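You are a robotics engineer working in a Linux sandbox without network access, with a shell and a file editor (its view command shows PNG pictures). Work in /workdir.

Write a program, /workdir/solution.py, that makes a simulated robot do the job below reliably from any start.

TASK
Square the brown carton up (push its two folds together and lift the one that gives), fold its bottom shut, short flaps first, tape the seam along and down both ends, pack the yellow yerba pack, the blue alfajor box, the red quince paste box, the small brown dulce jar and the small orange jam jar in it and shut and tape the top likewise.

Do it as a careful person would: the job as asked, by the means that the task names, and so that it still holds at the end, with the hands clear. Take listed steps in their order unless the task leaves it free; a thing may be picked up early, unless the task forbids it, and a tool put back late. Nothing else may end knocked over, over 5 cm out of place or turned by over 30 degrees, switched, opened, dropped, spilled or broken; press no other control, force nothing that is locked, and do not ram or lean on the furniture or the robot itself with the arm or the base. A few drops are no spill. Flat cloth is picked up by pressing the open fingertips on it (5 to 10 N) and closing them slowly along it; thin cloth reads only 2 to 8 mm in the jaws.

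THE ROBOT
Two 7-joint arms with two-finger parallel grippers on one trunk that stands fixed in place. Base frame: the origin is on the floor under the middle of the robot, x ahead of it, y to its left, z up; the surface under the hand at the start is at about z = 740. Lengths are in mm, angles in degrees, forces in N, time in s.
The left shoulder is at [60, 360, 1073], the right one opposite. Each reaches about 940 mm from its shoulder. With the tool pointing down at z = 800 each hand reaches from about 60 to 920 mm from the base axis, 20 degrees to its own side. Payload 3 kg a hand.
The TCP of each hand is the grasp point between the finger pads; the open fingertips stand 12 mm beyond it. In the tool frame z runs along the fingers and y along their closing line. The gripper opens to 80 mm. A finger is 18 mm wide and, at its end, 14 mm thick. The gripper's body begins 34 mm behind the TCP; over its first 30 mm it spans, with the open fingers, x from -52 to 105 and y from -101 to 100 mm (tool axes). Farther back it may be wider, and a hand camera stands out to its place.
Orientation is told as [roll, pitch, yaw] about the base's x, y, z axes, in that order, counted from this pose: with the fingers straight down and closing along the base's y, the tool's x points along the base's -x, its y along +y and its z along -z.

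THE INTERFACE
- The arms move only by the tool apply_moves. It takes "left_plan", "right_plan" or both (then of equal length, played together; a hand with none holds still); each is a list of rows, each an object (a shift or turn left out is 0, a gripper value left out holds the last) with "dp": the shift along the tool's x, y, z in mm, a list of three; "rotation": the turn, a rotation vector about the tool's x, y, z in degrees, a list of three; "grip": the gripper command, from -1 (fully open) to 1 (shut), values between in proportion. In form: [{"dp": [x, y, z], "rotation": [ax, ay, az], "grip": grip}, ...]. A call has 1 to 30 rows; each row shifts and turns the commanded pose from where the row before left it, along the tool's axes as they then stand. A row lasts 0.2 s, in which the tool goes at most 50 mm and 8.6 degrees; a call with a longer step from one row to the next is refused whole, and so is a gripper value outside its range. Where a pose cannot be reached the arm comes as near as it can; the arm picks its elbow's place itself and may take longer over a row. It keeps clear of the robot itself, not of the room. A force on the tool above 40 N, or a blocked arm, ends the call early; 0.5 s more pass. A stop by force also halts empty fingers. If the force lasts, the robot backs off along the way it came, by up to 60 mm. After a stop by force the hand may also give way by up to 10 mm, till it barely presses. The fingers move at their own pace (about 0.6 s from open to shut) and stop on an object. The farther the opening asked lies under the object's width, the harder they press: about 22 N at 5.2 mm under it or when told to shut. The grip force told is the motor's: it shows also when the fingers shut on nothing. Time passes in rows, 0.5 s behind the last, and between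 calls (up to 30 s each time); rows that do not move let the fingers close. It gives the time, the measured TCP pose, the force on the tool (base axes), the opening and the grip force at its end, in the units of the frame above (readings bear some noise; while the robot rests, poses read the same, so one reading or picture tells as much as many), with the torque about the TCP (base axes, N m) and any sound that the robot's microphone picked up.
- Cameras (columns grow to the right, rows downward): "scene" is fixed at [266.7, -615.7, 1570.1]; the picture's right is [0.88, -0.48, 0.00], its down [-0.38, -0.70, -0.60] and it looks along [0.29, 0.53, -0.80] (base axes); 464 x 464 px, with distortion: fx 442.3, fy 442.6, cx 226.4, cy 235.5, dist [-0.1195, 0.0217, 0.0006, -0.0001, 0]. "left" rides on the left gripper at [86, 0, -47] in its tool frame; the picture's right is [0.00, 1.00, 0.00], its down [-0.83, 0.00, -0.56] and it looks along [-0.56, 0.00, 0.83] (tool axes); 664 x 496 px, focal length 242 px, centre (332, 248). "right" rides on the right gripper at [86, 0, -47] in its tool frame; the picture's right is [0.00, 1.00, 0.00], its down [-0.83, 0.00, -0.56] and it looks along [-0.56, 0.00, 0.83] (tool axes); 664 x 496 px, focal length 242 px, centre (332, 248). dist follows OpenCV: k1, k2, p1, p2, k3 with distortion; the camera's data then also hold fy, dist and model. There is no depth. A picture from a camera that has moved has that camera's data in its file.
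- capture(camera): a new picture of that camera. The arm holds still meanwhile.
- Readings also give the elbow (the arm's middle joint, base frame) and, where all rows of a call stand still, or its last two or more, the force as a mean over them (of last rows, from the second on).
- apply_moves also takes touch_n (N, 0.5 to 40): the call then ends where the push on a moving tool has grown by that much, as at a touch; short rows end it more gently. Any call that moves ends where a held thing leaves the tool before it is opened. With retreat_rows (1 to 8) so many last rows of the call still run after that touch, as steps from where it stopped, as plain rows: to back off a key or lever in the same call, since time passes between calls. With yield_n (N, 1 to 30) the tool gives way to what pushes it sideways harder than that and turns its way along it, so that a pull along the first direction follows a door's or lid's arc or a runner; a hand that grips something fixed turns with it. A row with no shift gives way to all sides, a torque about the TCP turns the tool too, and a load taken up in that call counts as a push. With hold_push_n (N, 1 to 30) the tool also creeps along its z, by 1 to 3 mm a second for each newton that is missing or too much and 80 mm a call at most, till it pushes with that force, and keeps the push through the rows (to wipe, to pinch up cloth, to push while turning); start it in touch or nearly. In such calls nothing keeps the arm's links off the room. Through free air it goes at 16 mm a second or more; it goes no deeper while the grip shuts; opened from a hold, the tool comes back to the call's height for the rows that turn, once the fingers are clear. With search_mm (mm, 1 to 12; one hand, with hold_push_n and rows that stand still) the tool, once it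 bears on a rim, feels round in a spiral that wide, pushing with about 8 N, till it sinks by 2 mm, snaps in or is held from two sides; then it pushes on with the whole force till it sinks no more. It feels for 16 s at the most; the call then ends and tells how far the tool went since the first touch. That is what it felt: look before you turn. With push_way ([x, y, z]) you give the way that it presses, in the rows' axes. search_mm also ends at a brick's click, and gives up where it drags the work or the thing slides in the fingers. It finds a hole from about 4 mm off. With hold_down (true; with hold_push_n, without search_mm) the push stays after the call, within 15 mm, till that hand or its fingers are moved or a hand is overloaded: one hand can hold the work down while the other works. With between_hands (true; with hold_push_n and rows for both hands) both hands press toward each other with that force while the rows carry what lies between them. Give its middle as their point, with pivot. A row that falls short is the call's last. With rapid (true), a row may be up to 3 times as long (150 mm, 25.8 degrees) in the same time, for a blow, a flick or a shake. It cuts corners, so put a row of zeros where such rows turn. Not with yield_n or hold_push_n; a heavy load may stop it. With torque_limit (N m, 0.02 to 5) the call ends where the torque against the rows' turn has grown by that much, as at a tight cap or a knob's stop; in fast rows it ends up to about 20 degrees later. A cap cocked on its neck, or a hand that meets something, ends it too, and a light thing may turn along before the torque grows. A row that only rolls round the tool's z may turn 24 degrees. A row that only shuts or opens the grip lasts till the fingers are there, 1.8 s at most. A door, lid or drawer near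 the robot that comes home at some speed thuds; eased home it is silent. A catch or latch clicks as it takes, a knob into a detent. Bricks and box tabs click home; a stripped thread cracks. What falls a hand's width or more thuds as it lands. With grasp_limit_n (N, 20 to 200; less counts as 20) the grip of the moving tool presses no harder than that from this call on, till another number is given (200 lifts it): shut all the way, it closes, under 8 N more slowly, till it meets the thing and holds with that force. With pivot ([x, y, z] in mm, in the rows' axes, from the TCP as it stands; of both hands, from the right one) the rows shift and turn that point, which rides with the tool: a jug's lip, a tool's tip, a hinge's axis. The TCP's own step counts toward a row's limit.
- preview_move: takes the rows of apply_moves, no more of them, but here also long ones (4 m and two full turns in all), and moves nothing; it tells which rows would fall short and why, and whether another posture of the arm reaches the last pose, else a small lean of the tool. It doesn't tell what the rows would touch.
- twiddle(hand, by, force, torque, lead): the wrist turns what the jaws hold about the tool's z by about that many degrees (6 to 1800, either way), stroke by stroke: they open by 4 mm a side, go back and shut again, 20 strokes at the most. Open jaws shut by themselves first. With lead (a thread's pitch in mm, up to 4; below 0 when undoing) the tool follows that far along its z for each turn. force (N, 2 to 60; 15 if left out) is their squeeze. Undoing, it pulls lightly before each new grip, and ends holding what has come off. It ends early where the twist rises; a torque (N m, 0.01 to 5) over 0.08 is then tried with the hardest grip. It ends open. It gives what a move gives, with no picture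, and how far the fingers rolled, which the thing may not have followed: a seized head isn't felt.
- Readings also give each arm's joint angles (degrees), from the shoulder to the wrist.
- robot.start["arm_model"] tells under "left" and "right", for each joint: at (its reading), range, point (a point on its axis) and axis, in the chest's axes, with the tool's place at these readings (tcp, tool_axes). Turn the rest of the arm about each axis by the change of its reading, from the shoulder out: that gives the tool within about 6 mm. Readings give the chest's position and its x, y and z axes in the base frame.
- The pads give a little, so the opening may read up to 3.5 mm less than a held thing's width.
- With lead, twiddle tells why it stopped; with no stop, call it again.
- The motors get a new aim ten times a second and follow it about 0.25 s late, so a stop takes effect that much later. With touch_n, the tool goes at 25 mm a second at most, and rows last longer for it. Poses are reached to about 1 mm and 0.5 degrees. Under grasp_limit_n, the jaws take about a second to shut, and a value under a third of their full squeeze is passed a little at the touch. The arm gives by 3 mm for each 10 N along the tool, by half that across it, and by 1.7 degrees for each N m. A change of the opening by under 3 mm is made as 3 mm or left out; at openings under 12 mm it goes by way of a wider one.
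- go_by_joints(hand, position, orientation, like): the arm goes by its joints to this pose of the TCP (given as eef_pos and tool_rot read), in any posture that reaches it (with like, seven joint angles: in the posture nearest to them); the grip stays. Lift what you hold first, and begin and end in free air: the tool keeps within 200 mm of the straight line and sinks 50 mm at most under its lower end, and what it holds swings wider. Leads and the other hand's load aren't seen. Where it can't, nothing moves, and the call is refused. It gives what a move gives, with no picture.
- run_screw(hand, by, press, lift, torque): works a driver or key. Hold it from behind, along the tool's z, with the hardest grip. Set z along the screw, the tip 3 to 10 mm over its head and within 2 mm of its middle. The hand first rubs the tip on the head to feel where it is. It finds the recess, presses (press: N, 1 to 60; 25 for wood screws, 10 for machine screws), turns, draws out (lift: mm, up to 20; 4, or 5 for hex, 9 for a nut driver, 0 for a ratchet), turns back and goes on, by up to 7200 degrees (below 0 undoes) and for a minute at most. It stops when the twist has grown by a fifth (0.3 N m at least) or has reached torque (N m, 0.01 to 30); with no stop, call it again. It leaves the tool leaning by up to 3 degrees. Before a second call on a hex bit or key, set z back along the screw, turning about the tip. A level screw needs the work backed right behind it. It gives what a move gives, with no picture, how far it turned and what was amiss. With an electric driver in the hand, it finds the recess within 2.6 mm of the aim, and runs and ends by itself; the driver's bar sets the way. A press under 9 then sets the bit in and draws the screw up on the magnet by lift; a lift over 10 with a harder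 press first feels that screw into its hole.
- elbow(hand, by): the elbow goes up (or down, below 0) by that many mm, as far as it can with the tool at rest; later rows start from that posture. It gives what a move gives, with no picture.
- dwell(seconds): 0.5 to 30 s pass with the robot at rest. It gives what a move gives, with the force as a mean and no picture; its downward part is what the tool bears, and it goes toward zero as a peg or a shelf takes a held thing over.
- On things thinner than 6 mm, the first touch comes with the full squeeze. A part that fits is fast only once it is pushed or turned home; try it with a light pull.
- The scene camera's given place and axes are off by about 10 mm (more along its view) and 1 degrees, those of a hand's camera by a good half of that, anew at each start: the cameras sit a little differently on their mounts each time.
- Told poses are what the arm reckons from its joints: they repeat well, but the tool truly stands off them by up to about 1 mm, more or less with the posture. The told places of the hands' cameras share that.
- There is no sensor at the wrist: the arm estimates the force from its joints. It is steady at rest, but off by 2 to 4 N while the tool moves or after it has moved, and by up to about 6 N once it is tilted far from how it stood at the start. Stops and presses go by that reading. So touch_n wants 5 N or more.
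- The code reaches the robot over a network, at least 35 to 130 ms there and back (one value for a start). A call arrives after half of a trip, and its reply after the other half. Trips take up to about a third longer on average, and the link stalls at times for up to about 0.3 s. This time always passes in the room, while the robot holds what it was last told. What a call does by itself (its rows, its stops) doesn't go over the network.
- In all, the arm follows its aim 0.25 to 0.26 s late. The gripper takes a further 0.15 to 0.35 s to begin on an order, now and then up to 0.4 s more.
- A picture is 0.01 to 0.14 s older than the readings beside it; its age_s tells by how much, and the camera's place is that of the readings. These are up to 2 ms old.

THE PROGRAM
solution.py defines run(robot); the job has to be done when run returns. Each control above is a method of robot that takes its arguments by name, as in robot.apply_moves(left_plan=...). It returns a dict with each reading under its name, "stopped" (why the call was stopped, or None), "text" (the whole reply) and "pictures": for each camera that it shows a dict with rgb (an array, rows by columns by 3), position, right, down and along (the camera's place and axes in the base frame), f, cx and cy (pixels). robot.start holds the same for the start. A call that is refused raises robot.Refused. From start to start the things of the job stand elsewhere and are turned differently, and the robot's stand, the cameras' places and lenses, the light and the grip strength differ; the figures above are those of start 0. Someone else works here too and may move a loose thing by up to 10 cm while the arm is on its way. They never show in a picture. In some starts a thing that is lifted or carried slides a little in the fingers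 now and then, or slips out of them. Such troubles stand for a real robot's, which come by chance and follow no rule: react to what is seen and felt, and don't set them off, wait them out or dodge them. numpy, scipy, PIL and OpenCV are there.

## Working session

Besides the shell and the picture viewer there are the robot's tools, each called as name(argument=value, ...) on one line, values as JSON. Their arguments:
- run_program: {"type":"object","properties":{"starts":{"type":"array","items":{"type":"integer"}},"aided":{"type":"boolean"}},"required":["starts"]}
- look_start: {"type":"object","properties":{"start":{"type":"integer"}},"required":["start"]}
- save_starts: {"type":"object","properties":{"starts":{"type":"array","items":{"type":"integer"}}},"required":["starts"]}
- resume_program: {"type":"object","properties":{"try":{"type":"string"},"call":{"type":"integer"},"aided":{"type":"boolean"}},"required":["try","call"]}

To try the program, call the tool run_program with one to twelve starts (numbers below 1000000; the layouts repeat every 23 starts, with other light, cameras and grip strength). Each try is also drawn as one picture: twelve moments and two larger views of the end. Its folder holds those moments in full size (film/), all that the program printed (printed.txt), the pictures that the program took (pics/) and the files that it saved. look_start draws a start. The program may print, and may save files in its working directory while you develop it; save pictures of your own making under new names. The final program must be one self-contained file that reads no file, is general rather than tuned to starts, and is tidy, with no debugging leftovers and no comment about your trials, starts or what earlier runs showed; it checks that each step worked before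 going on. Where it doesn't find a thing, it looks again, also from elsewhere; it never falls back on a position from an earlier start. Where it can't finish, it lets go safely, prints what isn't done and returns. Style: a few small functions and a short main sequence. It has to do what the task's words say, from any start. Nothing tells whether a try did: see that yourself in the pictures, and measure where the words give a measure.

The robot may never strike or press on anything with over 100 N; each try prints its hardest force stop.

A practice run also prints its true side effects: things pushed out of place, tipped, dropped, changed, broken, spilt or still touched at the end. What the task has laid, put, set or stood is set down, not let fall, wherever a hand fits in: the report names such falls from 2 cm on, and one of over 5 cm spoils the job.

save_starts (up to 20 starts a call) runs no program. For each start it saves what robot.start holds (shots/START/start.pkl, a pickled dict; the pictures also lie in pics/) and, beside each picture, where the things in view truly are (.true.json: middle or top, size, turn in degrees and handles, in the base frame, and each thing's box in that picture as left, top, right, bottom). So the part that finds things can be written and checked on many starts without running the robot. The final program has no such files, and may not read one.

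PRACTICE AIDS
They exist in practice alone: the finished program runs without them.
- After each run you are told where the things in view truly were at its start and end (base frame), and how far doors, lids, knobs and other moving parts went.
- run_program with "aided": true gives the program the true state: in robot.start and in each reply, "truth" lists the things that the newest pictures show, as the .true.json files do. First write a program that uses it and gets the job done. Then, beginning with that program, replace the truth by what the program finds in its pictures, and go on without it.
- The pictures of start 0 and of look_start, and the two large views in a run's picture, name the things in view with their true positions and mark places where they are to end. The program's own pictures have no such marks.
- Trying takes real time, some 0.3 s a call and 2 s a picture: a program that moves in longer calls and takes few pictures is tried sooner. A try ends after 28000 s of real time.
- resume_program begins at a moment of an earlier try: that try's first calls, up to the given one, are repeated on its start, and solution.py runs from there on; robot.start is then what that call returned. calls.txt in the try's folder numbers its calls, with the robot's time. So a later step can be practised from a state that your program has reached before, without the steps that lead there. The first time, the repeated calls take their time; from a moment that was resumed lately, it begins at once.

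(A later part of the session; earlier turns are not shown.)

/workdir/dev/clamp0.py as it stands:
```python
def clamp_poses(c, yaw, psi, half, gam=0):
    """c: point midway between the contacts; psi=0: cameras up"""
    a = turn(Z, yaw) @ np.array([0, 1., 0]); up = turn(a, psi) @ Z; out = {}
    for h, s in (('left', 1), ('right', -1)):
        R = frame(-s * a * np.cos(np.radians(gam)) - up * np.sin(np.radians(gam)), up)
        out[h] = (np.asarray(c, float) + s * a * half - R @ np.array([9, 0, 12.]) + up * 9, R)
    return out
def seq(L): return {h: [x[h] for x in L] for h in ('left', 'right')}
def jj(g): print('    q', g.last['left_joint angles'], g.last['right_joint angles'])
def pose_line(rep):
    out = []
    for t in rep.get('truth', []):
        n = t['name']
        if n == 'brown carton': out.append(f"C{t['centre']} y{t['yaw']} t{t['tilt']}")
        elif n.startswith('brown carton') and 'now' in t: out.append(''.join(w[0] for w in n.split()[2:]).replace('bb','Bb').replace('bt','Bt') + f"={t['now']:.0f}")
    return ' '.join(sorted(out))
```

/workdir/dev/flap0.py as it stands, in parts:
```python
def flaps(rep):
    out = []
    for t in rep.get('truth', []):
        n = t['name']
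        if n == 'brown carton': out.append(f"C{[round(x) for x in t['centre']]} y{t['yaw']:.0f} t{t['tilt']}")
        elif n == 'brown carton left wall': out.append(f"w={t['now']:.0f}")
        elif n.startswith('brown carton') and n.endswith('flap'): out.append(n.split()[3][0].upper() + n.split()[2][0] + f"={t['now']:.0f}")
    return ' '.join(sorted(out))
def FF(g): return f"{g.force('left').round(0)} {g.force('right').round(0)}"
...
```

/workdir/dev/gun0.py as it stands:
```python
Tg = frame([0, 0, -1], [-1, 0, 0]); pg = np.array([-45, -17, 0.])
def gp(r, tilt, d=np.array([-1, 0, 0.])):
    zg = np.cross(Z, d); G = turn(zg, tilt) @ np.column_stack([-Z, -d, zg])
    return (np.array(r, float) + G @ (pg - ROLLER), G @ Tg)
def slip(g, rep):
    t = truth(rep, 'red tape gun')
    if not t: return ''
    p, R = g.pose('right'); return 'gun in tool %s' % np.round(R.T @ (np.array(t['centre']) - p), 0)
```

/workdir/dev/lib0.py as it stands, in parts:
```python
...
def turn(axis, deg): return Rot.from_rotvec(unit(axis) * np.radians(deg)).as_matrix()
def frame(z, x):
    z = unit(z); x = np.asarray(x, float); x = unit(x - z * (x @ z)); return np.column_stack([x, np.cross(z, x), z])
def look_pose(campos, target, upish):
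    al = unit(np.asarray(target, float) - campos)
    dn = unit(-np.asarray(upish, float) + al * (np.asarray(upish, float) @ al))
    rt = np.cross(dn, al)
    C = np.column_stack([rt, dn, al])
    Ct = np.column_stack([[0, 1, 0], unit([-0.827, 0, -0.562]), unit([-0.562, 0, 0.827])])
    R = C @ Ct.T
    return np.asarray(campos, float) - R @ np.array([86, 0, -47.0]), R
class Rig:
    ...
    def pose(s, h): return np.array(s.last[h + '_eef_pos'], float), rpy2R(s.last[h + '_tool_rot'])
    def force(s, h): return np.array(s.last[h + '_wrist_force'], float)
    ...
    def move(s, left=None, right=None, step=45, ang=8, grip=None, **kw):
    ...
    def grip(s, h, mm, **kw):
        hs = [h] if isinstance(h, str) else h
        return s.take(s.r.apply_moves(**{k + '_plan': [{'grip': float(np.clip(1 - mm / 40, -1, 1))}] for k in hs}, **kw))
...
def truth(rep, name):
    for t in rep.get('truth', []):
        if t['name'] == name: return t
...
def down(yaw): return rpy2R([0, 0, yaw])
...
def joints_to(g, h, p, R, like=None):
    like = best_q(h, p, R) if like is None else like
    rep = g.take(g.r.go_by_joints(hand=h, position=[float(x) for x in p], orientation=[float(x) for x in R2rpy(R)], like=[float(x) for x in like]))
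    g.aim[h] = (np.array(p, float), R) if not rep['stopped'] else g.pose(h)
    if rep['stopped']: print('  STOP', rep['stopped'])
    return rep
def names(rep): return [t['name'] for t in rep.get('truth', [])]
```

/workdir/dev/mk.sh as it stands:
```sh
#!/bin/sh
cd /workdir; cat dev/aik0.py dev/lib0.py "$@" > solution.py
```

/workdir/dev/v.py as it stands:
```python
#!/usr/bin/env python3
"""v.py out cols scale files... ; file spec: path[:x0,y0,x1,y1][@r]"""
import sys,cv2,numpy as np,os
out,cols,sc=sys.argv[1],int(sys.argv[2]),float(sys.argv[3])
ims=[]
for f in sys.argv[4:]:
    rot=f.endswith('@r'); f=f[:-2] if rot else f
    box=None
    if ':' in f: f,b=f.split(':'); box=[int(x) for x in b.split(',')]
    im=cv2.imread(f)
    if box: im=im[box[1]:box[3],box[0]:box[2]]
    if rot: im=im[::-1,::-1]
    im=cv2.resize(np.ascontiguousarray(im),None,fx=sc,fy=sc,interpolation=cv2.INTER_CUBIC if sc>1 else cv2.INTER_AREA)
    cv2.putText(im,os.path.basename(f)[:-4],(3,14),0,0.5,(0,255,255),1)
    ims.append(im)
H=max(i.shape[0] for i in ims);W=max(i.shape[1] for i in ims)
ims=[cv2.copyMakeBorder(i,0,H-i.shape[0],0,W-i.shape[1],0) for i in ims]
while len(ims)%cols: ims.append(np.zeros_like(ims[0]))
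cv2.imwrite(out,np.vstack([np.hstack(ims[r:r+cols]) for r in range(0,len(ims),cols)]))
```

```bash
cd /workdir; tail -1 runs/028_start2/calls.txt; P=$(ls runs/028_start2/pics/*.png | tail -3); python3 dev/v.py dev/a.png 3 0.8 $P
```

```text
130 315.1 s capture
```

View /workdir/dev/a.png

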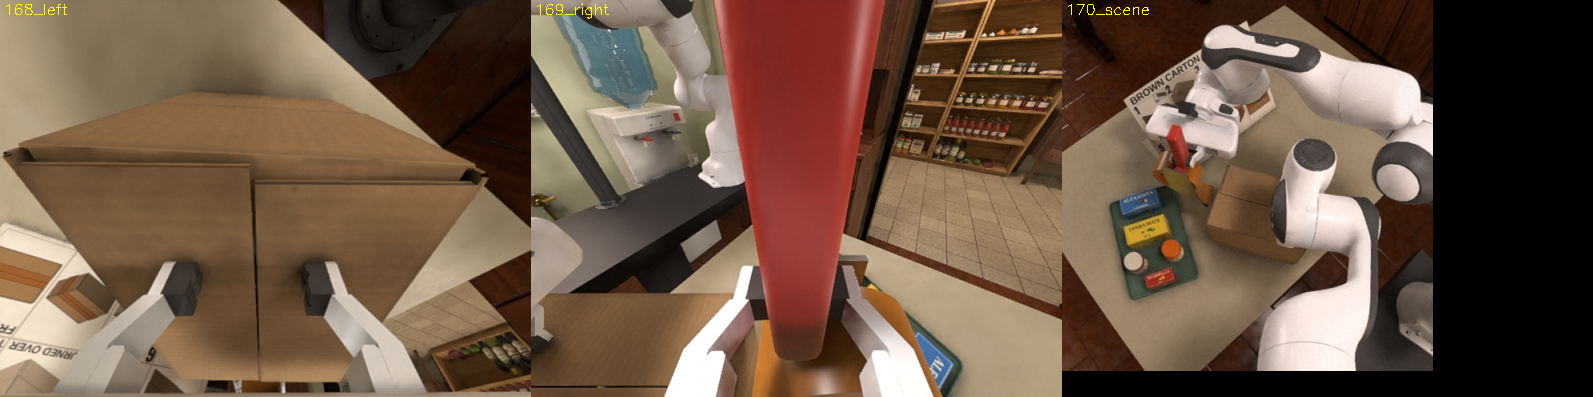

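```bash
cd /workdir; cat > dev/e17.py <<'EOF'
def run(robot):
    g = Rig(robot)
    c1 = np.array([528, -190.5, 0.]); e = turn(Z, 32) @ np.array([1, 0, 0.]); n = np.cross(Z, e)
    g.aim['left'] = (np.array([530, -190, 931.]) - e * 70, down(32)); g.aim['right'] = gp(np.array([530, -190, 878]) + e * 150, 0, -e)
    def loc(F): return np.round([F @ e, F @ n, F[2]], 1)
    def go(a, z, tilt=0, step=5):
        rep = g.move(right=gp(c1 + e * a + Z * z, tilt, -e), step=step)
        extra = {k: v for k, v in rep.items() if 'sound' in k}
        print(a, z, loc(g.force('right') - F0), loc(g.force('left')), flaps(rep)[:12], slip(g, rep), extra or '', [x for x in names(rep) if 'tape' in x and 'gun' not in x] or '')
        return rep
    g.move(right=gp(c1 + e * 145 + Z * 870, 0, -e), step=5)
    F0 = np.array(robot.dwell(seconds=1)['right_wrist_force'])
    for a in (138, 135.5, 134.5, 133.5): rep = go(a, 870, step=2)
    robot.capture(camera='scene')
    for z in (880, 900, 920): go(133.5, z)
    for t in (30, 60, 90): go(123.5 + 10.5 * np.cos(np.radians(t)), 922 + 13.5 * np.sin(np.radians(t)), step=3)
    robot.capture(camera='scene')
    for a in (110, 90, 60, 30): rep = go(a, 934.5, step=8)
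    print(rep['text'][:900])
    robot.capture(camera='left'); robot.capture(camera='right'); rep = robot.capture(camera='scene'); print(flaps(rep))
EOF
dev/mk.sh dev/clamp0.py dev/flap0.py dev/gun0.py dev/e17.py
```

```text
(no output)
```

resume_program(try="runs/028_start2", call=130, aided=true)

```text
start 2: the program ran to its end; ended at 336 s after 21 calls; force stops 0; side effects: encomienda back bottom is still touched; encomienda front bottom is still touched; parcel gun is still touched; picture: runs/029_start2/film.png
truly, at the start (base frame, mm): brown carton middle [560.0, -235.0, 742.0], turned -90.0 degrees; yellow yerba pack middle [721.0, 64.0, 775.0], turned -112.0 degrees; brown carton inside top [515.0, -235.0, 823.0], turned -90.0 degrees; blue alfajor box middle [806.0, 29.0, 771.0], turned -112.0 degrees; red quince paste box middle [596.0, 115.0, 767.0], turned -112.0 degrees; small brown dulce jar middle [671.0, 140.0, 779.0], turned -112.0 degrees; small orange jam jar middle [632.0, 44.0, 779.0], turned -112.0 degrees; brown carton front bottom flap middle [469.0, -235.0, 742.0], turned to 0.0 degrees (shut 90.0, open 0.0); brown carton left bottom flap middle [473.0, -195.0, 748.0], turned to 0.0 degrees (shut 90.0, open 0.0); brown carton back bottom flap middle [469.0, -395.0, 751.0], turned to 0.0 degrees (shut 90.0, open 0.0); brown carton left wall middle [560.0, -195.0, 748.0], turned to 2.0 degrees (shut 90.0, open 0.0); brown carton back wall middle [560.0, -395.0, 751.0], turned to 178.0 degrees (shut 90.0, open 0.0); brown carton front top flap middle [651.0, -235.0, 742.0], turned to 0.0 degrees (shut 90.0, open 0.0); brown carton left top flap middle [647.0, -195.0, 748.0], turned to 0.0 degrees (shut 90.0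, open 0.0); brown carton back top flap middle [651.0, -395.0, 751.0], turned to 0.0 degrees (shut 90.0, open 0.0); green parts tray middle [709.0, 69.0, 746.0], turned -112.0 degrees
truly, at the end (base frame, mm): brown carton middle [486.0, -120.0, 871.0], turned -148.0 degrees; yellow yerba pack middle [721.0, 64.0, 775.0], turned -112.0 degrees; brown carton inside top [529.0, -189.0, 916.0], turned -148.0 degrees; blue alfajor box middle [806.0, 29.0, 771.0], turned -112.0 degrees; red quince paste box middle [596.0, 115.0, 767.0], turned -112.0 degrees; small brown dulce jar middle [671.0, 140.0, 779.0], turned -112.0 degrees; small orange jam jar middle [632.0, 44.0, 779.0], turned -112.0 degrees; brown carton right bottom flap middle [458.0, -235.0, 918.0], turned to 90.0 degrees (shut 90.0, open 0.0); red tape gun middle [597.0, -147.0, 1077.0], turned -46.0 degrees; brown carton back bottom flap middle [545.0, -228.0, 922.0], turned to 90.3 degrees (shut 90.0, open 0.0); brown carton front bottom flap middle [507.0, -154.0, 922.0], turned to 90.3 degrees (shut 90.0, open 0.0); brown carton right wall middle [423.0, -256.0, 871.0], turned to 87.6 degrees (shut 90.0, open 0.0); brown carton back wall middle [567.0, -262.0, 871.0], turned to 92.4 degrees (shut 90.0, open 0.0); brown carton left bottom flap middle [595.0, -147.0, 918.0], turned to 90.0 degrees (shut 90.0, open 0.0); brown carton right top flap middle [423.0, -255.0, 784.0], turned to 0.4 degrees (shut 90.0, open 0.0); brown carton front top flap middle [487.0, -121.0, 780.0], turned to 1.6 degrees (shut 90.0, open 0.0)
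truly, parts that move: brown carton front bottom flap turns from 90 (shut) to 0 (open) degrees: 0 at the start, -0.7 to 90.3 on the way, 90.3 at the end; brown carton left bottom flap turns from 90 (shut) to 0 (open) degrees: 0 at the start, 0 to 90 on the way, 90 at the end; brown carton back bottom flap turns from 90 (shut) to 0 (open) degrees: 0 at the start, 0 to 90.3 on the way, 90.3 at the end; brown carton left wall turns from 90 (shut) to 0 (open) degrees: 2 at the start, 2 to 89 on the way, 87.6 at the end; brown carton back wall turns from 90 (shut) to 0 (open) degrees: 178 at the start, 91 to 178 on the way, 92.4 at the end; brown carton front top flap turns from 90 (shut) to 0 (open) degrees: 0 at the start, 0 to 2.5 on the way, 1.6 at the end; brown carton left top flap turns from 90 (shut) to 0 (open) degrees: 0 at the start, 0 to 0.1 on the way, 0.1 at the end; brown carton back top flap turns from 90 (shut) to 0 (open) degrees: 0 at the start, -0.7 to 0.9 on the way, 0.6 at the end
138 870 [ 0.1 -1.8 -0.6] [ 0.9 -1.8 10.5] Bb=90 Bf=90  gun in tool [-46.  18.  -0.]  
135.5 870 [ 0.3  0.3 -1.7] [ 0.8 -1.7 10.4] Bb=90 Bf=90  gun in tool [-46.  18.  -0.]  
134.5 870 [ 0.6 -0.  -1.6] [ 1.1 -1.9 10.5] Bb=90 Bf=90  gun in tool [-45.  18.   0.]  
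133.5 870 [-0.2 -0.3 -2.3] [ 0.7 -1.7 10.7] Bb=90 Bf=90  gun in tool [-45.  17.   1.]  
133.5 880 [-2.3  1.2 -3.6] [ 0.8 -1.6 10.6] Bb=90 Bf=90  gun in tool [-46.  17.  -0.]  
133.5 900 [-1.1  0.6 -3.3] [ 0.7 -1.5 10.8] Bb=90 Bf=90  gun in tool [-46.  17.   0.]  
133.5 920 [-0.6 -0.7 -3. ] [ 0.8 -1.5 10.7] Bb=90 Bf=90  gun in tool [-46.  17.  -0.]  
132.5932667397366 928.75 [-0.1  1.2 -2.4] [ 0.9 -1.6 10.6] Bb=90 Bf=90  gun in tool [-46.  17.   1.]  
128.75 933.69134295109 [-1.  -0.4 -2.4] [ 0.8 -1.6 10.7] Bb=90 Bf=90  gun in tool [-46.  18.   0.]  
123.5 935.5 [-0.1  0.3 -0.8] [ 0.7 -1.4 10.8] Bb=90 Bf=90  gun in tool [-46.  17.  -0.]  
110 934.5 [1.1 0.7 4.9] [ 1.1 -1.9  9.2] Bb=90 Bf=90  gun in tool [-46.  17.  -0.]  
90 934.5 [ 0.5 -0.1  6.9] [ 1.4 -1.8  9. ] Bb=90 Bf=90  gun in tool [-46.  17.   0.]  
60 934.5 [1.7 1.2 6.9] [ 1.4 -1.5  9.2] Bb=90 Bf=90  gun in tool [-46.  18.   1.]  
30 934.5 [1.  0.3 5.9] [ 1.2 -1.9  9. ] Bb=90 Bf=90  gun in tool [-45.  18.   0.]  
time: 335.2
left_eef_pos: [471.0, -227.5, 935.6]
left_tool_rot: [-0.1, 0.1, 32.0]
left_wrist_force: [2.0, -1.0, 9.0]
left_torque: [0.27, 0.21, -0.02]
left_opening: 50.3
left_grip_force: 0.1
left_joint angles: [64.9, 38.4, -12.7, 83.7, 9.3, 58.9, 82.0]
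left_elbow: [186.9, 133.0, 1271.1]
right_eef_pos: [582.2, -156.7, 1122.4]
right_tool_rot: [1.9, 90.0, -56.0]
right_wrist_force: [1.1, 0.4, 3.7]
right_torque: [-0.31, 0.33, -0.16]
right_opening: 21.8
right_grip_force: 40.5
right_joint angles: [-17.1, 26.3, 19.6, 99.3, 64.6, 111.0, 53.3]
right_elbow: [268.9, -395.0, 1322.0]
right joints allow a turn about the tool's z of: [60.0, -260.0]
chest position: [-0.1, 0.1, 1073.1]
chest axes: [[1.0, 0.0, 0.0001], [0.0, 1.0, -0.0001], [-0.0001, 0.0001, 1.0]]
heard: rip
Bb=90 Bf=90 Bl=90 Br=90 C[486, -120, 871] y-148 t90 Tf=2 Tr=0
```

```bash
cd /workdir; tail -22 runs/029_start2/calls.txt | tr '\n' ';'; P=$(ls runs/029_start2/pics/*.png | tail -5); python3 dev/v.py dev/a.png 3 0.8 $P
```

```text
130 315.1 s capture;131 316.3 s apply_moves;132 318.0 s dwell;133 319.4 s apply_moves;134 320.4 s apply_moves;135 321.3 s apply_moves;136 322.1 s apply_moves;137 322.3 s capture;138 323.3 s apply_moves;139 324.7 s apply_moves;140 326.4 s apply_moves;141 327.6 s apply_moves;142 328.9 s apply_moves;143 329.9 s apply_moves;144 330.1 s capture;145 331.1 s apply_moves;146 332.4 s apply_moves;147 333.8 s apply_moves;148 335.2 s apply_moves;149 335.4 s capture;150 335.5 s capture;151 335.7 s capture;
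```

View /workdir/dev/a.png

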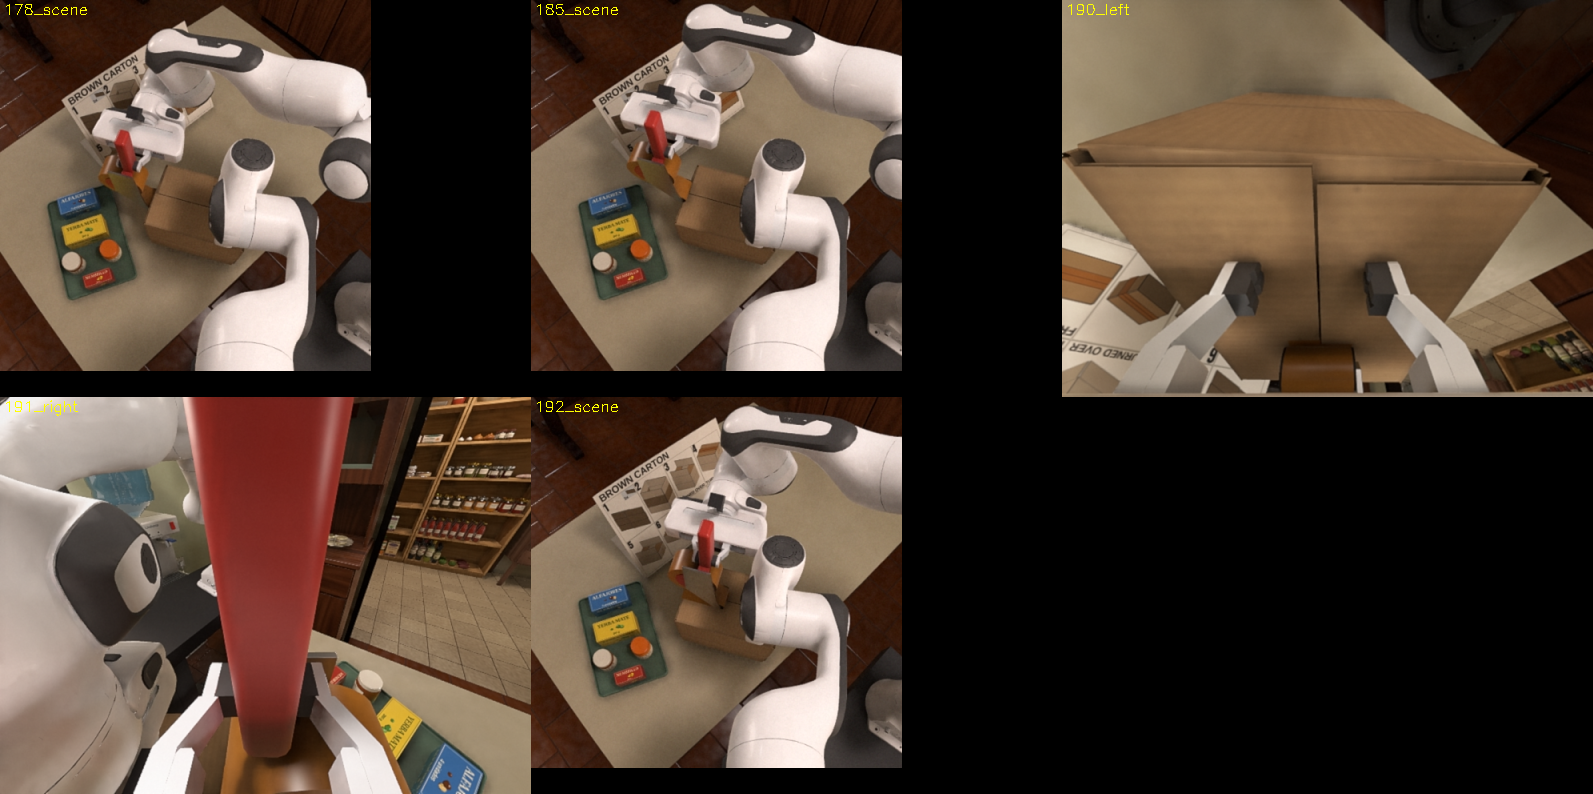

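```bash
cd /workdir; P=runs/029_start2/pics; python3 dev/v.py dev/a.png 3 4 $P/178_scene.png:130,190,250,310 $P/185_scene.png:130,190,250,310 $P/192_scene.png:150,210,270,330
```

```text
(no output)
```

View /workdir/dev/a.png

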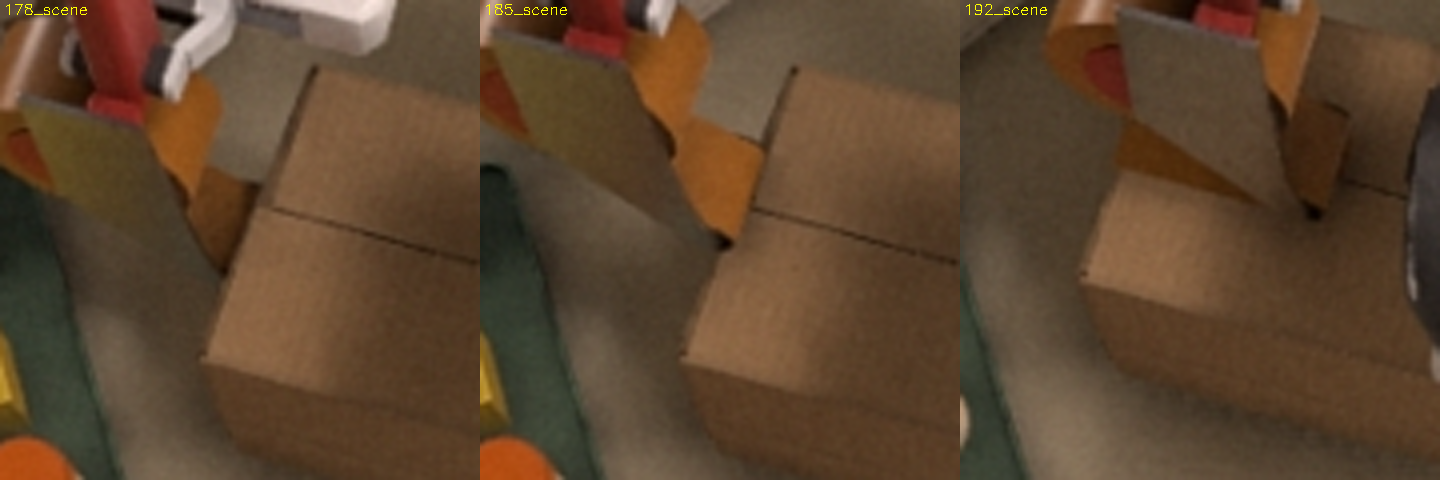

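```bash
cd /workdir; cat > dev/tape0.py <<'EOF'
c1 = np.array([528, -190.5, 0.]); e = turn(Z, 32) @ np.array([1, 0, 0.]); n = np.cross(Z, e)
def loc(F): return np.round([F @ e, F @ n, F[2]], 0)
def heard(rep): return [l for l in rep['text'].splitlines() if l.startswith('heard')] or ''
def go(g, a, z, tilt=0, step=5, nn=0):
    rep = g.move(right=gp(c1 + e * a + Z * z + n * nn, tilt, -e), step=step)
    print(round(a), round(z), tilt, loc(g.force('right')), loc(g.force('left')), flaps(rep).replace('Bl=90 Br=90', '')[:42], slip(g, rep)[12:], heard(rep))
    return rep
def view(g, a, nn, z, ta, tz):
    joints_to(g, 'left', *look_pose(c1 + e * a + n * nn + Z * z, c1 + e * ta + Z * tz, Z)); return g.r.capture(camera='left')
EOF
cat > dev/e17.py <<'EOF'
def run(robot):
    g = Rig(robot)
    g.aim['left'] = (np.array([530, -190, 931.]) - e * 70, down(32)); g.aim['right'] = gp(c1 + Z * 934.5 + e * 30, 0, -e)
    rep = g.move(left=(g.aim['left'][0] + Z * 60 - e * 20, None), step=15); print(flaps(rep))
    rep = g.move(left=(g.aim['left'][0] + Z * 40 + n * 150, None), grip=-1)
    print(flaps(view(g, 230, 230, 980, 100, 890)))
    R = turn(e, -30) @ frame(-Z, n)
    P = c1 + e * 60 + n * 62 + Z * 924.75 - R @ np.array([9, 0, 12.])
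    g.move(left=(P + n * 60 + Z * 70, R), grip=-0.5); g.move(left=(P + Z * 10, R), step=20)
    rep = g.move(left=(P - Z * 3, R), step=3); print(FF(g), flaps(rep))
    go(g, -20, 934.5, 10, 8); go(g, -70, 934.5, 22, 8); go(g, -115, 934.5, 35, 8)
    for t in (20, 50, 80): go(g, -122 - 13 * np.sin(np.radians(t)), 921.5 + 13 * np.cos(np.radians(t)), 35 + t // 5, 3)
    for z in (910, 890, 870): go(g, -135, z, 55, 5)
    robot.capture(camera='scene')
    for t in (48, 42, 38, 34, 30): go(g, -135, 870, t, 5)
    go(g, -150, 865, 34, 5); go(g, -180, 870, 34, 8)
    robot.capture(camera='scene')
EOF
dev/mk.sh dev/clamp0.py dev/flap0.py dev/gun0.py dev/tape0.py dev/e17.py
```

```text
(no output)
```

resume_program(try="runs/029_start2", call=151, aided=true)

```text
start 2: the program ran to its end; ended at 382 s after 25 calls; force stops 0; side effects: encomienda front bottom is still touched; parcel gun is still touched; picture: runs/030_start2/film.png
truly, at the start (base frame, mm): brown carton middle [560.0, -235.0, 742.0], turned -90.0 degrees; yellow yerba pack middle [721.0, 64.0, 775.0], turned -112.0 degrees; brown carton inside top [515.0, -235.0, 823.0], turned -90.0 degrees; blue alfajor box middle [806.0, 29.0, 771.0], turned -112.0 degrees; red quince paste box middle [596.0, 115.0, 767.0], turned -112.0 degrees; small brown dulce jar middle [671.0, 140.0, 779.0], turned -112.0 degrees; small orange jam jar middle [632.0, 44.0, 779.0], turned -112.0 degrees; brown carton front bottom flap middle [469.0, -235.0, 742.0], turned to 0.0 degrees (shut 90.0, open 0.0); brown carton left bottom flap middle [473.0, -195.0, 748.0], turned to 0.0 degrees (shut 90.0, open 0.0); brown carton back bottom flap middle [469.0, -395.0, 751.0], turned to 0.0 degrees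 (shut 90.0, open 0.0); brown carton left wall middle [560.0, -195.0, 748.0], turned to 2.0 degrees (shut 90.0, open 0.0); brown carton back wall middle [560.0, -395.0, 751.0], turned to 178.0 degrees (shut 90.0, open 0.0); brown carton front top flap middle [651.0, -235.0, 742.0], turned to 0.0 degrees (shut 90.0, open 0.0); brown carton left top flap middle [647.0, -195.0, 748.0], turned to 0.0 degrees (shut 90.0, open 0.0); brown carton back top flap middle [651.0, -395.0, 751.0], turned to 0.0 degrees (shut 90.0, open 0.0); green parts tray middle [709.0, 69.0, 746.0], turned -112.0 degrees
truly, at the end (base frame, mm): brown carton middle [489.0, -119.0, 871.0], turned -145.0 degrees; yellow yerba pack middle [721.0, 64.0, 775.0], turned -112.0 degrees; brown carton inside top [536.0, -187.0, 916.0], turned -145.0 degrees; blue alfajor box middle [806.0, 29.0, 771.0], turned -112.0 degrees; red quince paste box middle [596.0, 115.0, 767.0], turned -112.0 degrees; small brown dulce jar middle [671.0, 140.0, 779.0], turned -112.0 degrees; small orange jam jar middle [632.0, 44.0, 779.0], turned -112.0 degrees; brown carton front bottom flap middle [513.0, -153.0, 922.0], turned to 90.3 degrees (shut 90.0, open 0.0); brown carton left bottom flap middle [599.0, -141.0, 918.0], turned to 90.0 degrees (shut 90.0, open 0.0); red tape gun middle [344.0, -305.0, 1016.0], turned 32.0 degrees; brown carton left wall middle [634.0, -119.0, 871.0], turned to 87.6 degrees (shut 90.0, open 0.0); brown carton back bottom flap middle [554.0, -224.0, 922.0], turned to 90.3 degrees (shut 90.0, open 0.0); brown carton right bottom flap middle [468.0, -236.0, 918.0], turned to 90.0 degrees (shut 90.0, open 0.0); brown carton back wall middle [577.0, -257.0, 871.0], turned to 92.4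 degrees (shut 90.0, open 0.0); brown carton front top flap middle [490.0, -120.0, 780.0], turned to 0.5 degrees (shut 90.0, open 0.0); brown carton left top flap middle [634.0, -119.0, 784.0], turned to 0.1 degrees (shut 90.0, open 0.0)
truly, parts that move: brown carton front bottom flap turns from 90 (shut) to 0 (open) degrees: 0 at the start, 0 to 90.3 on the way, 90.3 at the end; brown carton left bottom flap turns from 90 (shut) to 0 (open) degrees: 0 at the start, 0 to 90 on the way, 90 at the end; brown carton back bottom flap turns from 90 (shut) to 0 (open) degrees: 0 at the start, 0 to 90.3 on the way, 90.3 at the end; brown carton left wall turns from 90 (shut) to 0 (open) degrees: 2 at the start, 2 to 87.6 on the way, 87.6 at the end; brown carton back wall turns from 90 (shut) to 0 (open) degrees: 178 at the start, 92.4 to 178 on the way, 92.4 at the end; brown carton front top flap turns from 90 (shut) to 0 (open) degrees: 0 at the start, 0 to 1.6 on the way, 0.5 at the end; brown carton left top flap turns from 90 (shut) to 0 (open) degrees: 0 at the start, 0 to 0.1 on the way, 0.1 at the end; brown carton back top flap turns from 90 (shut) to 0 (open) degrees: 0 at the start, 0 to 0 on the way, 0 at the end
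Bb=90 Bf=90 Bl=90 Br=90 C[486, -120, 871] y-148 t90 Tr=0 w=88
Bb=90 Bf=90 Bl=90 C[486, -120, 871] y-148 t90 Tf=1 Tl=0 Tr=0 w=88
[-3. -1.  5.] [-0. -0.  5.] Bb=90 Bf=90 Bl=90 C[486, -120, 871] y-148 t90 Tf=1 Tl=0 Tr=0 w=88
-20 934 10 [1. 0. 4.] [-3.  1.  5.] Bb=90 Bf=90 Bl=90 C[486, -120, 871] y-148  [-45.  18.   0.] ['heard: rip, rip']
-70 934 22 [ 2. -0.  2.] [-3.  1.  5.] Bb=90 Bf=90 Bl=90 C[486, -120, 871] y-148  [-45.  17.   0.] ['heard: rip']
-115 934 35 [ 0. -2.  0.] [-4.  1.  6.] Bb=90 Bf=90 Bl=90 C[486, -120, 871] y-148  [-46.  17.   0.] ['heard: rip']
-126 934 39 [-1. -1.  4.] [-3. -0.  4.] Bb=90 Bf=90 Bl=90 C[486, -120, 871] y-148  [-46.  18.   0.] 
-132 930 45 [ 1. -0. -4.] [-2.  2.  5.] Bb=90 Bf=90 Bl=90 C[487, -120, 871] y-148  [-45.  18.   0.] 
-135 924 51 [-3. -0. -0.] [-1.  1.  5.] Bb=90 Bf=90 Bl=90 C[487, -120, 871] y-148  [-45.  17.   1.] 
-135 910 55 [-1. -1. -3.] [-1.  1.  5.] Bb=90 Bf=90 Bl=90 C[488, -120, 871] y-147  [-45.  18.  -0.] 
-135 890 55 [-2. -1. -2.] [-1.  1.  5.] Bb=90 Bf=90 Bl=90 C[488, -120, 871] y-147  [-46.  17.   0.] 
-135 870 55 [-4. -1. -2.] [-1.  1.  5.] Bb=90 Bf=90 Bl=90 C[488, -120, 871] y-147  [-46.  18.   0.] 
-135 870 48 [-5. -0. -4.] [-1.  1.  5.] Bb=90 Bf=90  C[488, -120, 871] y-147 t90 T [-46.  17.   1.] 
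-135 870 42 [-5. -1. -5.] [-0. -0.  5.] Bb=90 Bf=90  C[488, -120, 871] y-147 t90 T [-46.  17.   0.] ['heard: snap']
-135 870 38 [-5. -0. -3.] [0. 1. 5.] Bb=90 Bf=90  C[488, -120, 871] y-146 t90 T [-46.  18.   1.] 
-135 870 34 [-6. -1. -3.] [-1.  3.  6.] Bb=90 Bf=90  C[488, -120, 871] y-146 t90 T [-45.  17.   0.] 
-135 870 30 [-8. -3. -1.] [-1.  1.  6.] Bb=90 Bf=90  C[490, -119, 871] y-145 t90 T [-45.  17.   1.] 
-150 865 34 [ 2. -1. -2.] [-1.  2.  6.] Bb=90 Bf=90  C[489, -119, 871] y-145 t90 T [-46.  17.  -0.] 
-180 870 34 [ 1. -1. -3.] [-2.  2.  7.] Bb=90 Bf=90  C[489, -119, 871] y-145 t90 T [-46.  18.   0.]
```

```bash
cd /workdir; tail -1 runs/030_start2/calls.txt; cat > dev/e18.py <<'EOF'
def run(robot):
    g = Rig(robot)
    g.move(left=(g.pose('left')[0] + Z * 80 + n * 60, None), right=(g.pose('right')[0] + Z * 100 - e * 20, None), grip=None)
    g.move(right=gp(np.array([560, -520, 1000.]), 0, -e)); g.grip('left', 80)
    print(flaps(view(g, 260, 130, 1000, 120, 890)))
    print(flaps(view(g, 0, 130, 1130, 0, 920)))
    rep = view(g, -260, 130, 1000, -120, 890); rep = robot.capture(camera='scene')
    print(names(rep)); print(truth(rep, 'brown carton'))
EOF
dev/mk.sh dev/clamp0.py dev/flap0.py dev/gun0.py dev/tape0.py dev/e18.py
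```

```text
176 381.6 s capture
```

resume_program(try="runs/030_start2", call=176, aided=true)

```text
start 2: the program ran to its end; ended at 399 s after 10 calls; force stops 1, the hardest at 53 N; side effects: parcel gun is still touched; picture: runs/031_start2/film.png
truly, at the start (base frame, mm): brown carton middle [560.0, -235.0, 742.0], turned -90.0 degrees; yellow yerba pack middle [721.0, 64.0, 775.0], turned -112.0 degrees; brown carton inside top [515.0, -235.0, 823.0], turned -90.0 degrees; blue alfajor box middle [806.0, 29.0, 771.0], turned -112.0 degrees; red quince paste box middle [596.0, 115.0, 767.0], turned -112.0 degrees; small brown dulce jar middle [671.0, 140.0, 779.0], turned -112.0 degrees; small orange jam jar middle [632.0, 44.0, 779.0], turned -112.0 degrees; brown carton front bottom flap middle [469.0, -235.0, 742.0], turned to 0.0 degrees (shut 90.0, open 0.0); brown carton left bottom flap middle [473.0, -195.0, 748.0], turned to 0.0 degrees (shut 90.0, open 0.0); brown carton back bottom flap middle [469.0, -395.0, 751.0], turned to 0.0 degrees (shut 90.0, open 0.0); brown carton left wall middle [560.0, -195.0, 748.0], turned to 2.0 degrees (shut 90.0, open 0.0); brown carton back wall middle [560.0, -395.0, 751.0], turned to 178.0 degrees (shut 90.0, open 0.0); brown carton front top flap middle [651.0, -235.0, 742.0], turned to 0.0 degrees (shut 90.0, open 0.0); brown carton left top flap middle [647.0, -195.0, 748.0], turned to 0.0 degrees (shut 90.0, open 0.0); brown carton back top flap middle [651.0, -395.0, 751.0], turned to 0.0 degrees (shut 90.0, open 0.0); green parts tray middle [709.0, 69.0, 746.0], turned -112.0 degrees
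truly, at the end (base frame, mm): brown carton middle [493.0, -119.0, 871.0], turned -145.0 degrees; yellow yerba pack middle [721.0, 64.0, 775.0], turned -112.0 degrees; brown carton inside top [539.0, -186.0, 916.0], turned -145.0 degrees; blue alfajor box middle [806.0, 29.0, 771.0], turned -112.0 degrees; red quince paste box middle [596.0, 115.0, 767.0], turned -112.0 degrees; small brown dulce jar middle [671.0, 140.0, 779.0], turned -112.0 degrees; small orange jam jar middle [632.0, 44.0, 779.0], turned -112.0 degrees; red tape gun middle [604.0, -493.0, 1140.0], turned 55.0 degrees; brown carton right wall middle [437.0, -257.0, 871.0], turned to 87.6 degrees (shut 90.0, open 0.0); brown carton right bottom flap middle [471.0, -235.0, 918.0], turned to 90.0 degrees (shut 90.0, open 0.0); brown carton right top flap middle [437.0, -257.0, 784.0], turned to 0.4 degrees (shut 90.0, open 0.0); brown carton front bottom flap middle [516.0, -152.0, 922.0], turned to 90.3 degrees (shut 90.0, open 0.0); brown carton back bottom flap middle [557.0, -223.0, 922.0], turned to 90.2 degrees (shut 90.0, open 0.0); brown carton front top flap middle [492.0, -118.0, 780.0], turned to -0.7 degrees (shut 90.0, open 0.0); brown carton back wall middle [581.0, -257.0, 871.0], turned to 92.4 degrees (shut 90.0, open 0.0); brown carton back top flap middle [580.0, -256.0, 780.0], turned to 1.2 degrees (shut 90.0, open 0.0)
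truly, parts that move: brown carton front bottom flap turns from 90 (shut) to 0 (open) degrees: 0 at the start, 0 to 90.3 on the way, 90.3 at the end; brown carton left bottom flap turns from 90 (shut) to 0 (open) degrees: 0 at the start, 0 to 90 on the way, 90 at the end; brown carton back bottom flap turns from 90 (shut) to 0 (open) degrees: 0 at the start, 0 to 90.3 on the way, 90.2 at the end; brown carton left wall turns from 90 (shut) to 0 (open) degrees: 2 at the start, 2 to 87.6 on the way, 87.6 at the end; brown carton back wall turns from 90 (shut) to 0 (open) degrees: 178 at the start, 92.4 to 178 on the way, 92.4 at the end; brown carton front top flap turns from 90 (shut) to 0 (open) degrees: 0 at the start, -0.8 to 1.6 on the way, -0.7 at the end; brown carton left top flap turns from 90 (shut) to 0 (open) degrees: 0 at the start, 0 to 0.1 on the way, 0.1 at the end; brown carton back top flap turns from 90 (shut) to 0 (open) degrees: 0 at the start, 0 to 1.2 on the way, 1.2 at the end
  STOP stopped (left hand): the force on the tool passed its limit at 53 N (the readings are from after the stop); the commanded pose is now the measured one
Bb=90 Bf=90 Bl=90 Br=90 C[493, -119, 871] y-145 t90 Tf=-1 Tl=0 w=88
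Bb=90 Bf=90 Bl=90 Br=90 C[493, -119, 871] y-145 t90 Tf=-1 w=88
['brown carton', 'yellow yerba pack', 'brown carton inside', 'blue alfajor box', 'red quince paste box', 'small brown dulce jar', 'small orange jam jar', 'red tape gun', 'brown carton right wall', 'brown carton right bottom flap', 'brown carton right top flap', 'brown carton front bottom flap', 'brown carton back bottom flap', 'brown carton front top flap', 'brown carton back wall', 'brown carton left bottom flap']
{'name': 'brown carton', 'centre': [493.0, -119.0, 871.0], 'size': [240.0, 101.0, 4.0], 'yaw': -145.0, 'tilt': 90, 'foot_top_z': [821.0, 922.0]}
```

```bash
cd /workdir; P=$(ls runs/031_start2/pics/*left.png | tail -3 | sed 's/$/@r/'); python3 dev/v.py dev/a.png 2 1 $(ls runs/030_start2/pics/*left.png | tail -1) $(ls runs/031_start2/pics/*left.png | tail -3)
```

```text
(no output)
```

View /workdir/dev/a.png

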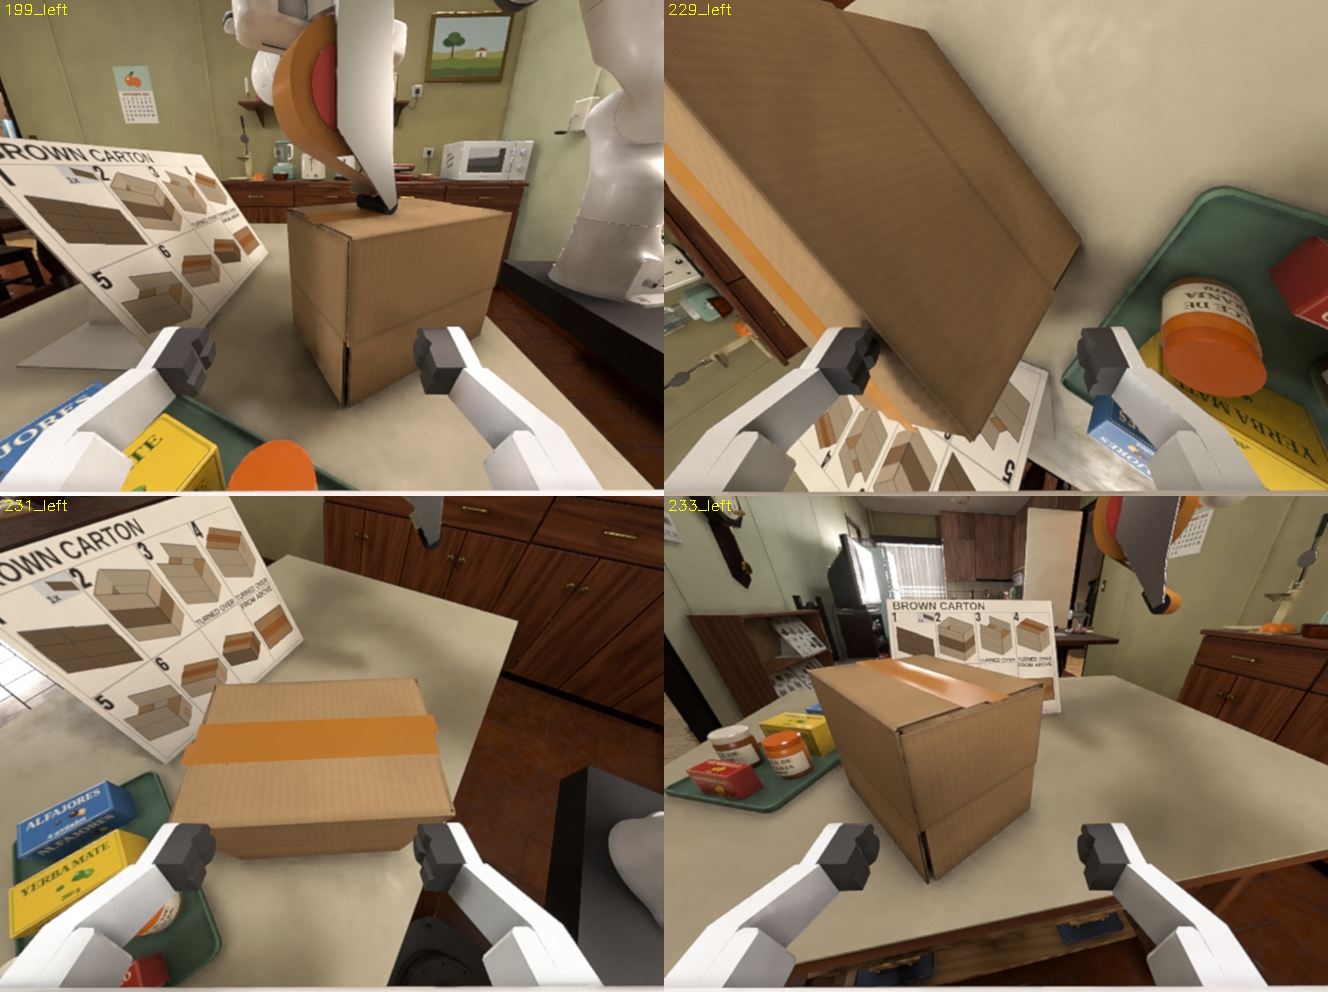

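```bash
cd /workdir; python3 dev/v.py dev/a.png 2 3 runs/031_start2/pics/231_left.png:160,170,330,300 runs/031_start2/pics/231_left.png:320,170,490,300 runs/031_start2/pics/233_left.png:220,150,390,280 runs/030_start2/pics/199_left.png:260,170,430,300; cat > dev/e17.py <<'EOF'
def run(robot):
    g = Rig(robot)
    g.aim['left'] = (np.array([530, -190, 931.]) - e * 70, down(32)); g.aim['right'] = gp(np.array([530, -190, 878]) + e * 150, 0, -e)
    g.move(left=(g.aim['left'][0] - Z * 5, None), step=3)
    g.move(right=gp(c1 + e * 145 + Z * 870, 0, -e), step=5)
    for a in (134, 132, 130, 128): go(g, a, 870, step=2)
    for z in (880, 900, 915): go(g, 128, z)
    for t in (15, 30, 45, 60, 75, 90): go(g, 120 + 8 * np.cos(np.radians(t)) + 0, 921 + 13.5 * np.sin(np.radians(t)), step=3)
    for a in (110, 30): rep = go(g, a, 934.5, step=8)
    rep = g.move(left=(g.aim['left'][0] + Z * 60 - e * 20, None), step=15); print(flaps(rep))
    rep = g.move(left=(g.aim['left'][0] + Z * 40 + n * 150, None), grip=-1)
    print(flaps(view(g, 260, 200, 980, 100, 890)))
EOF
dev/mk.sh dev/clamp0.py dev/flap0.py dev/gun0.py dev/tape0.py dev/e17.py
```

```text
(no output)
```

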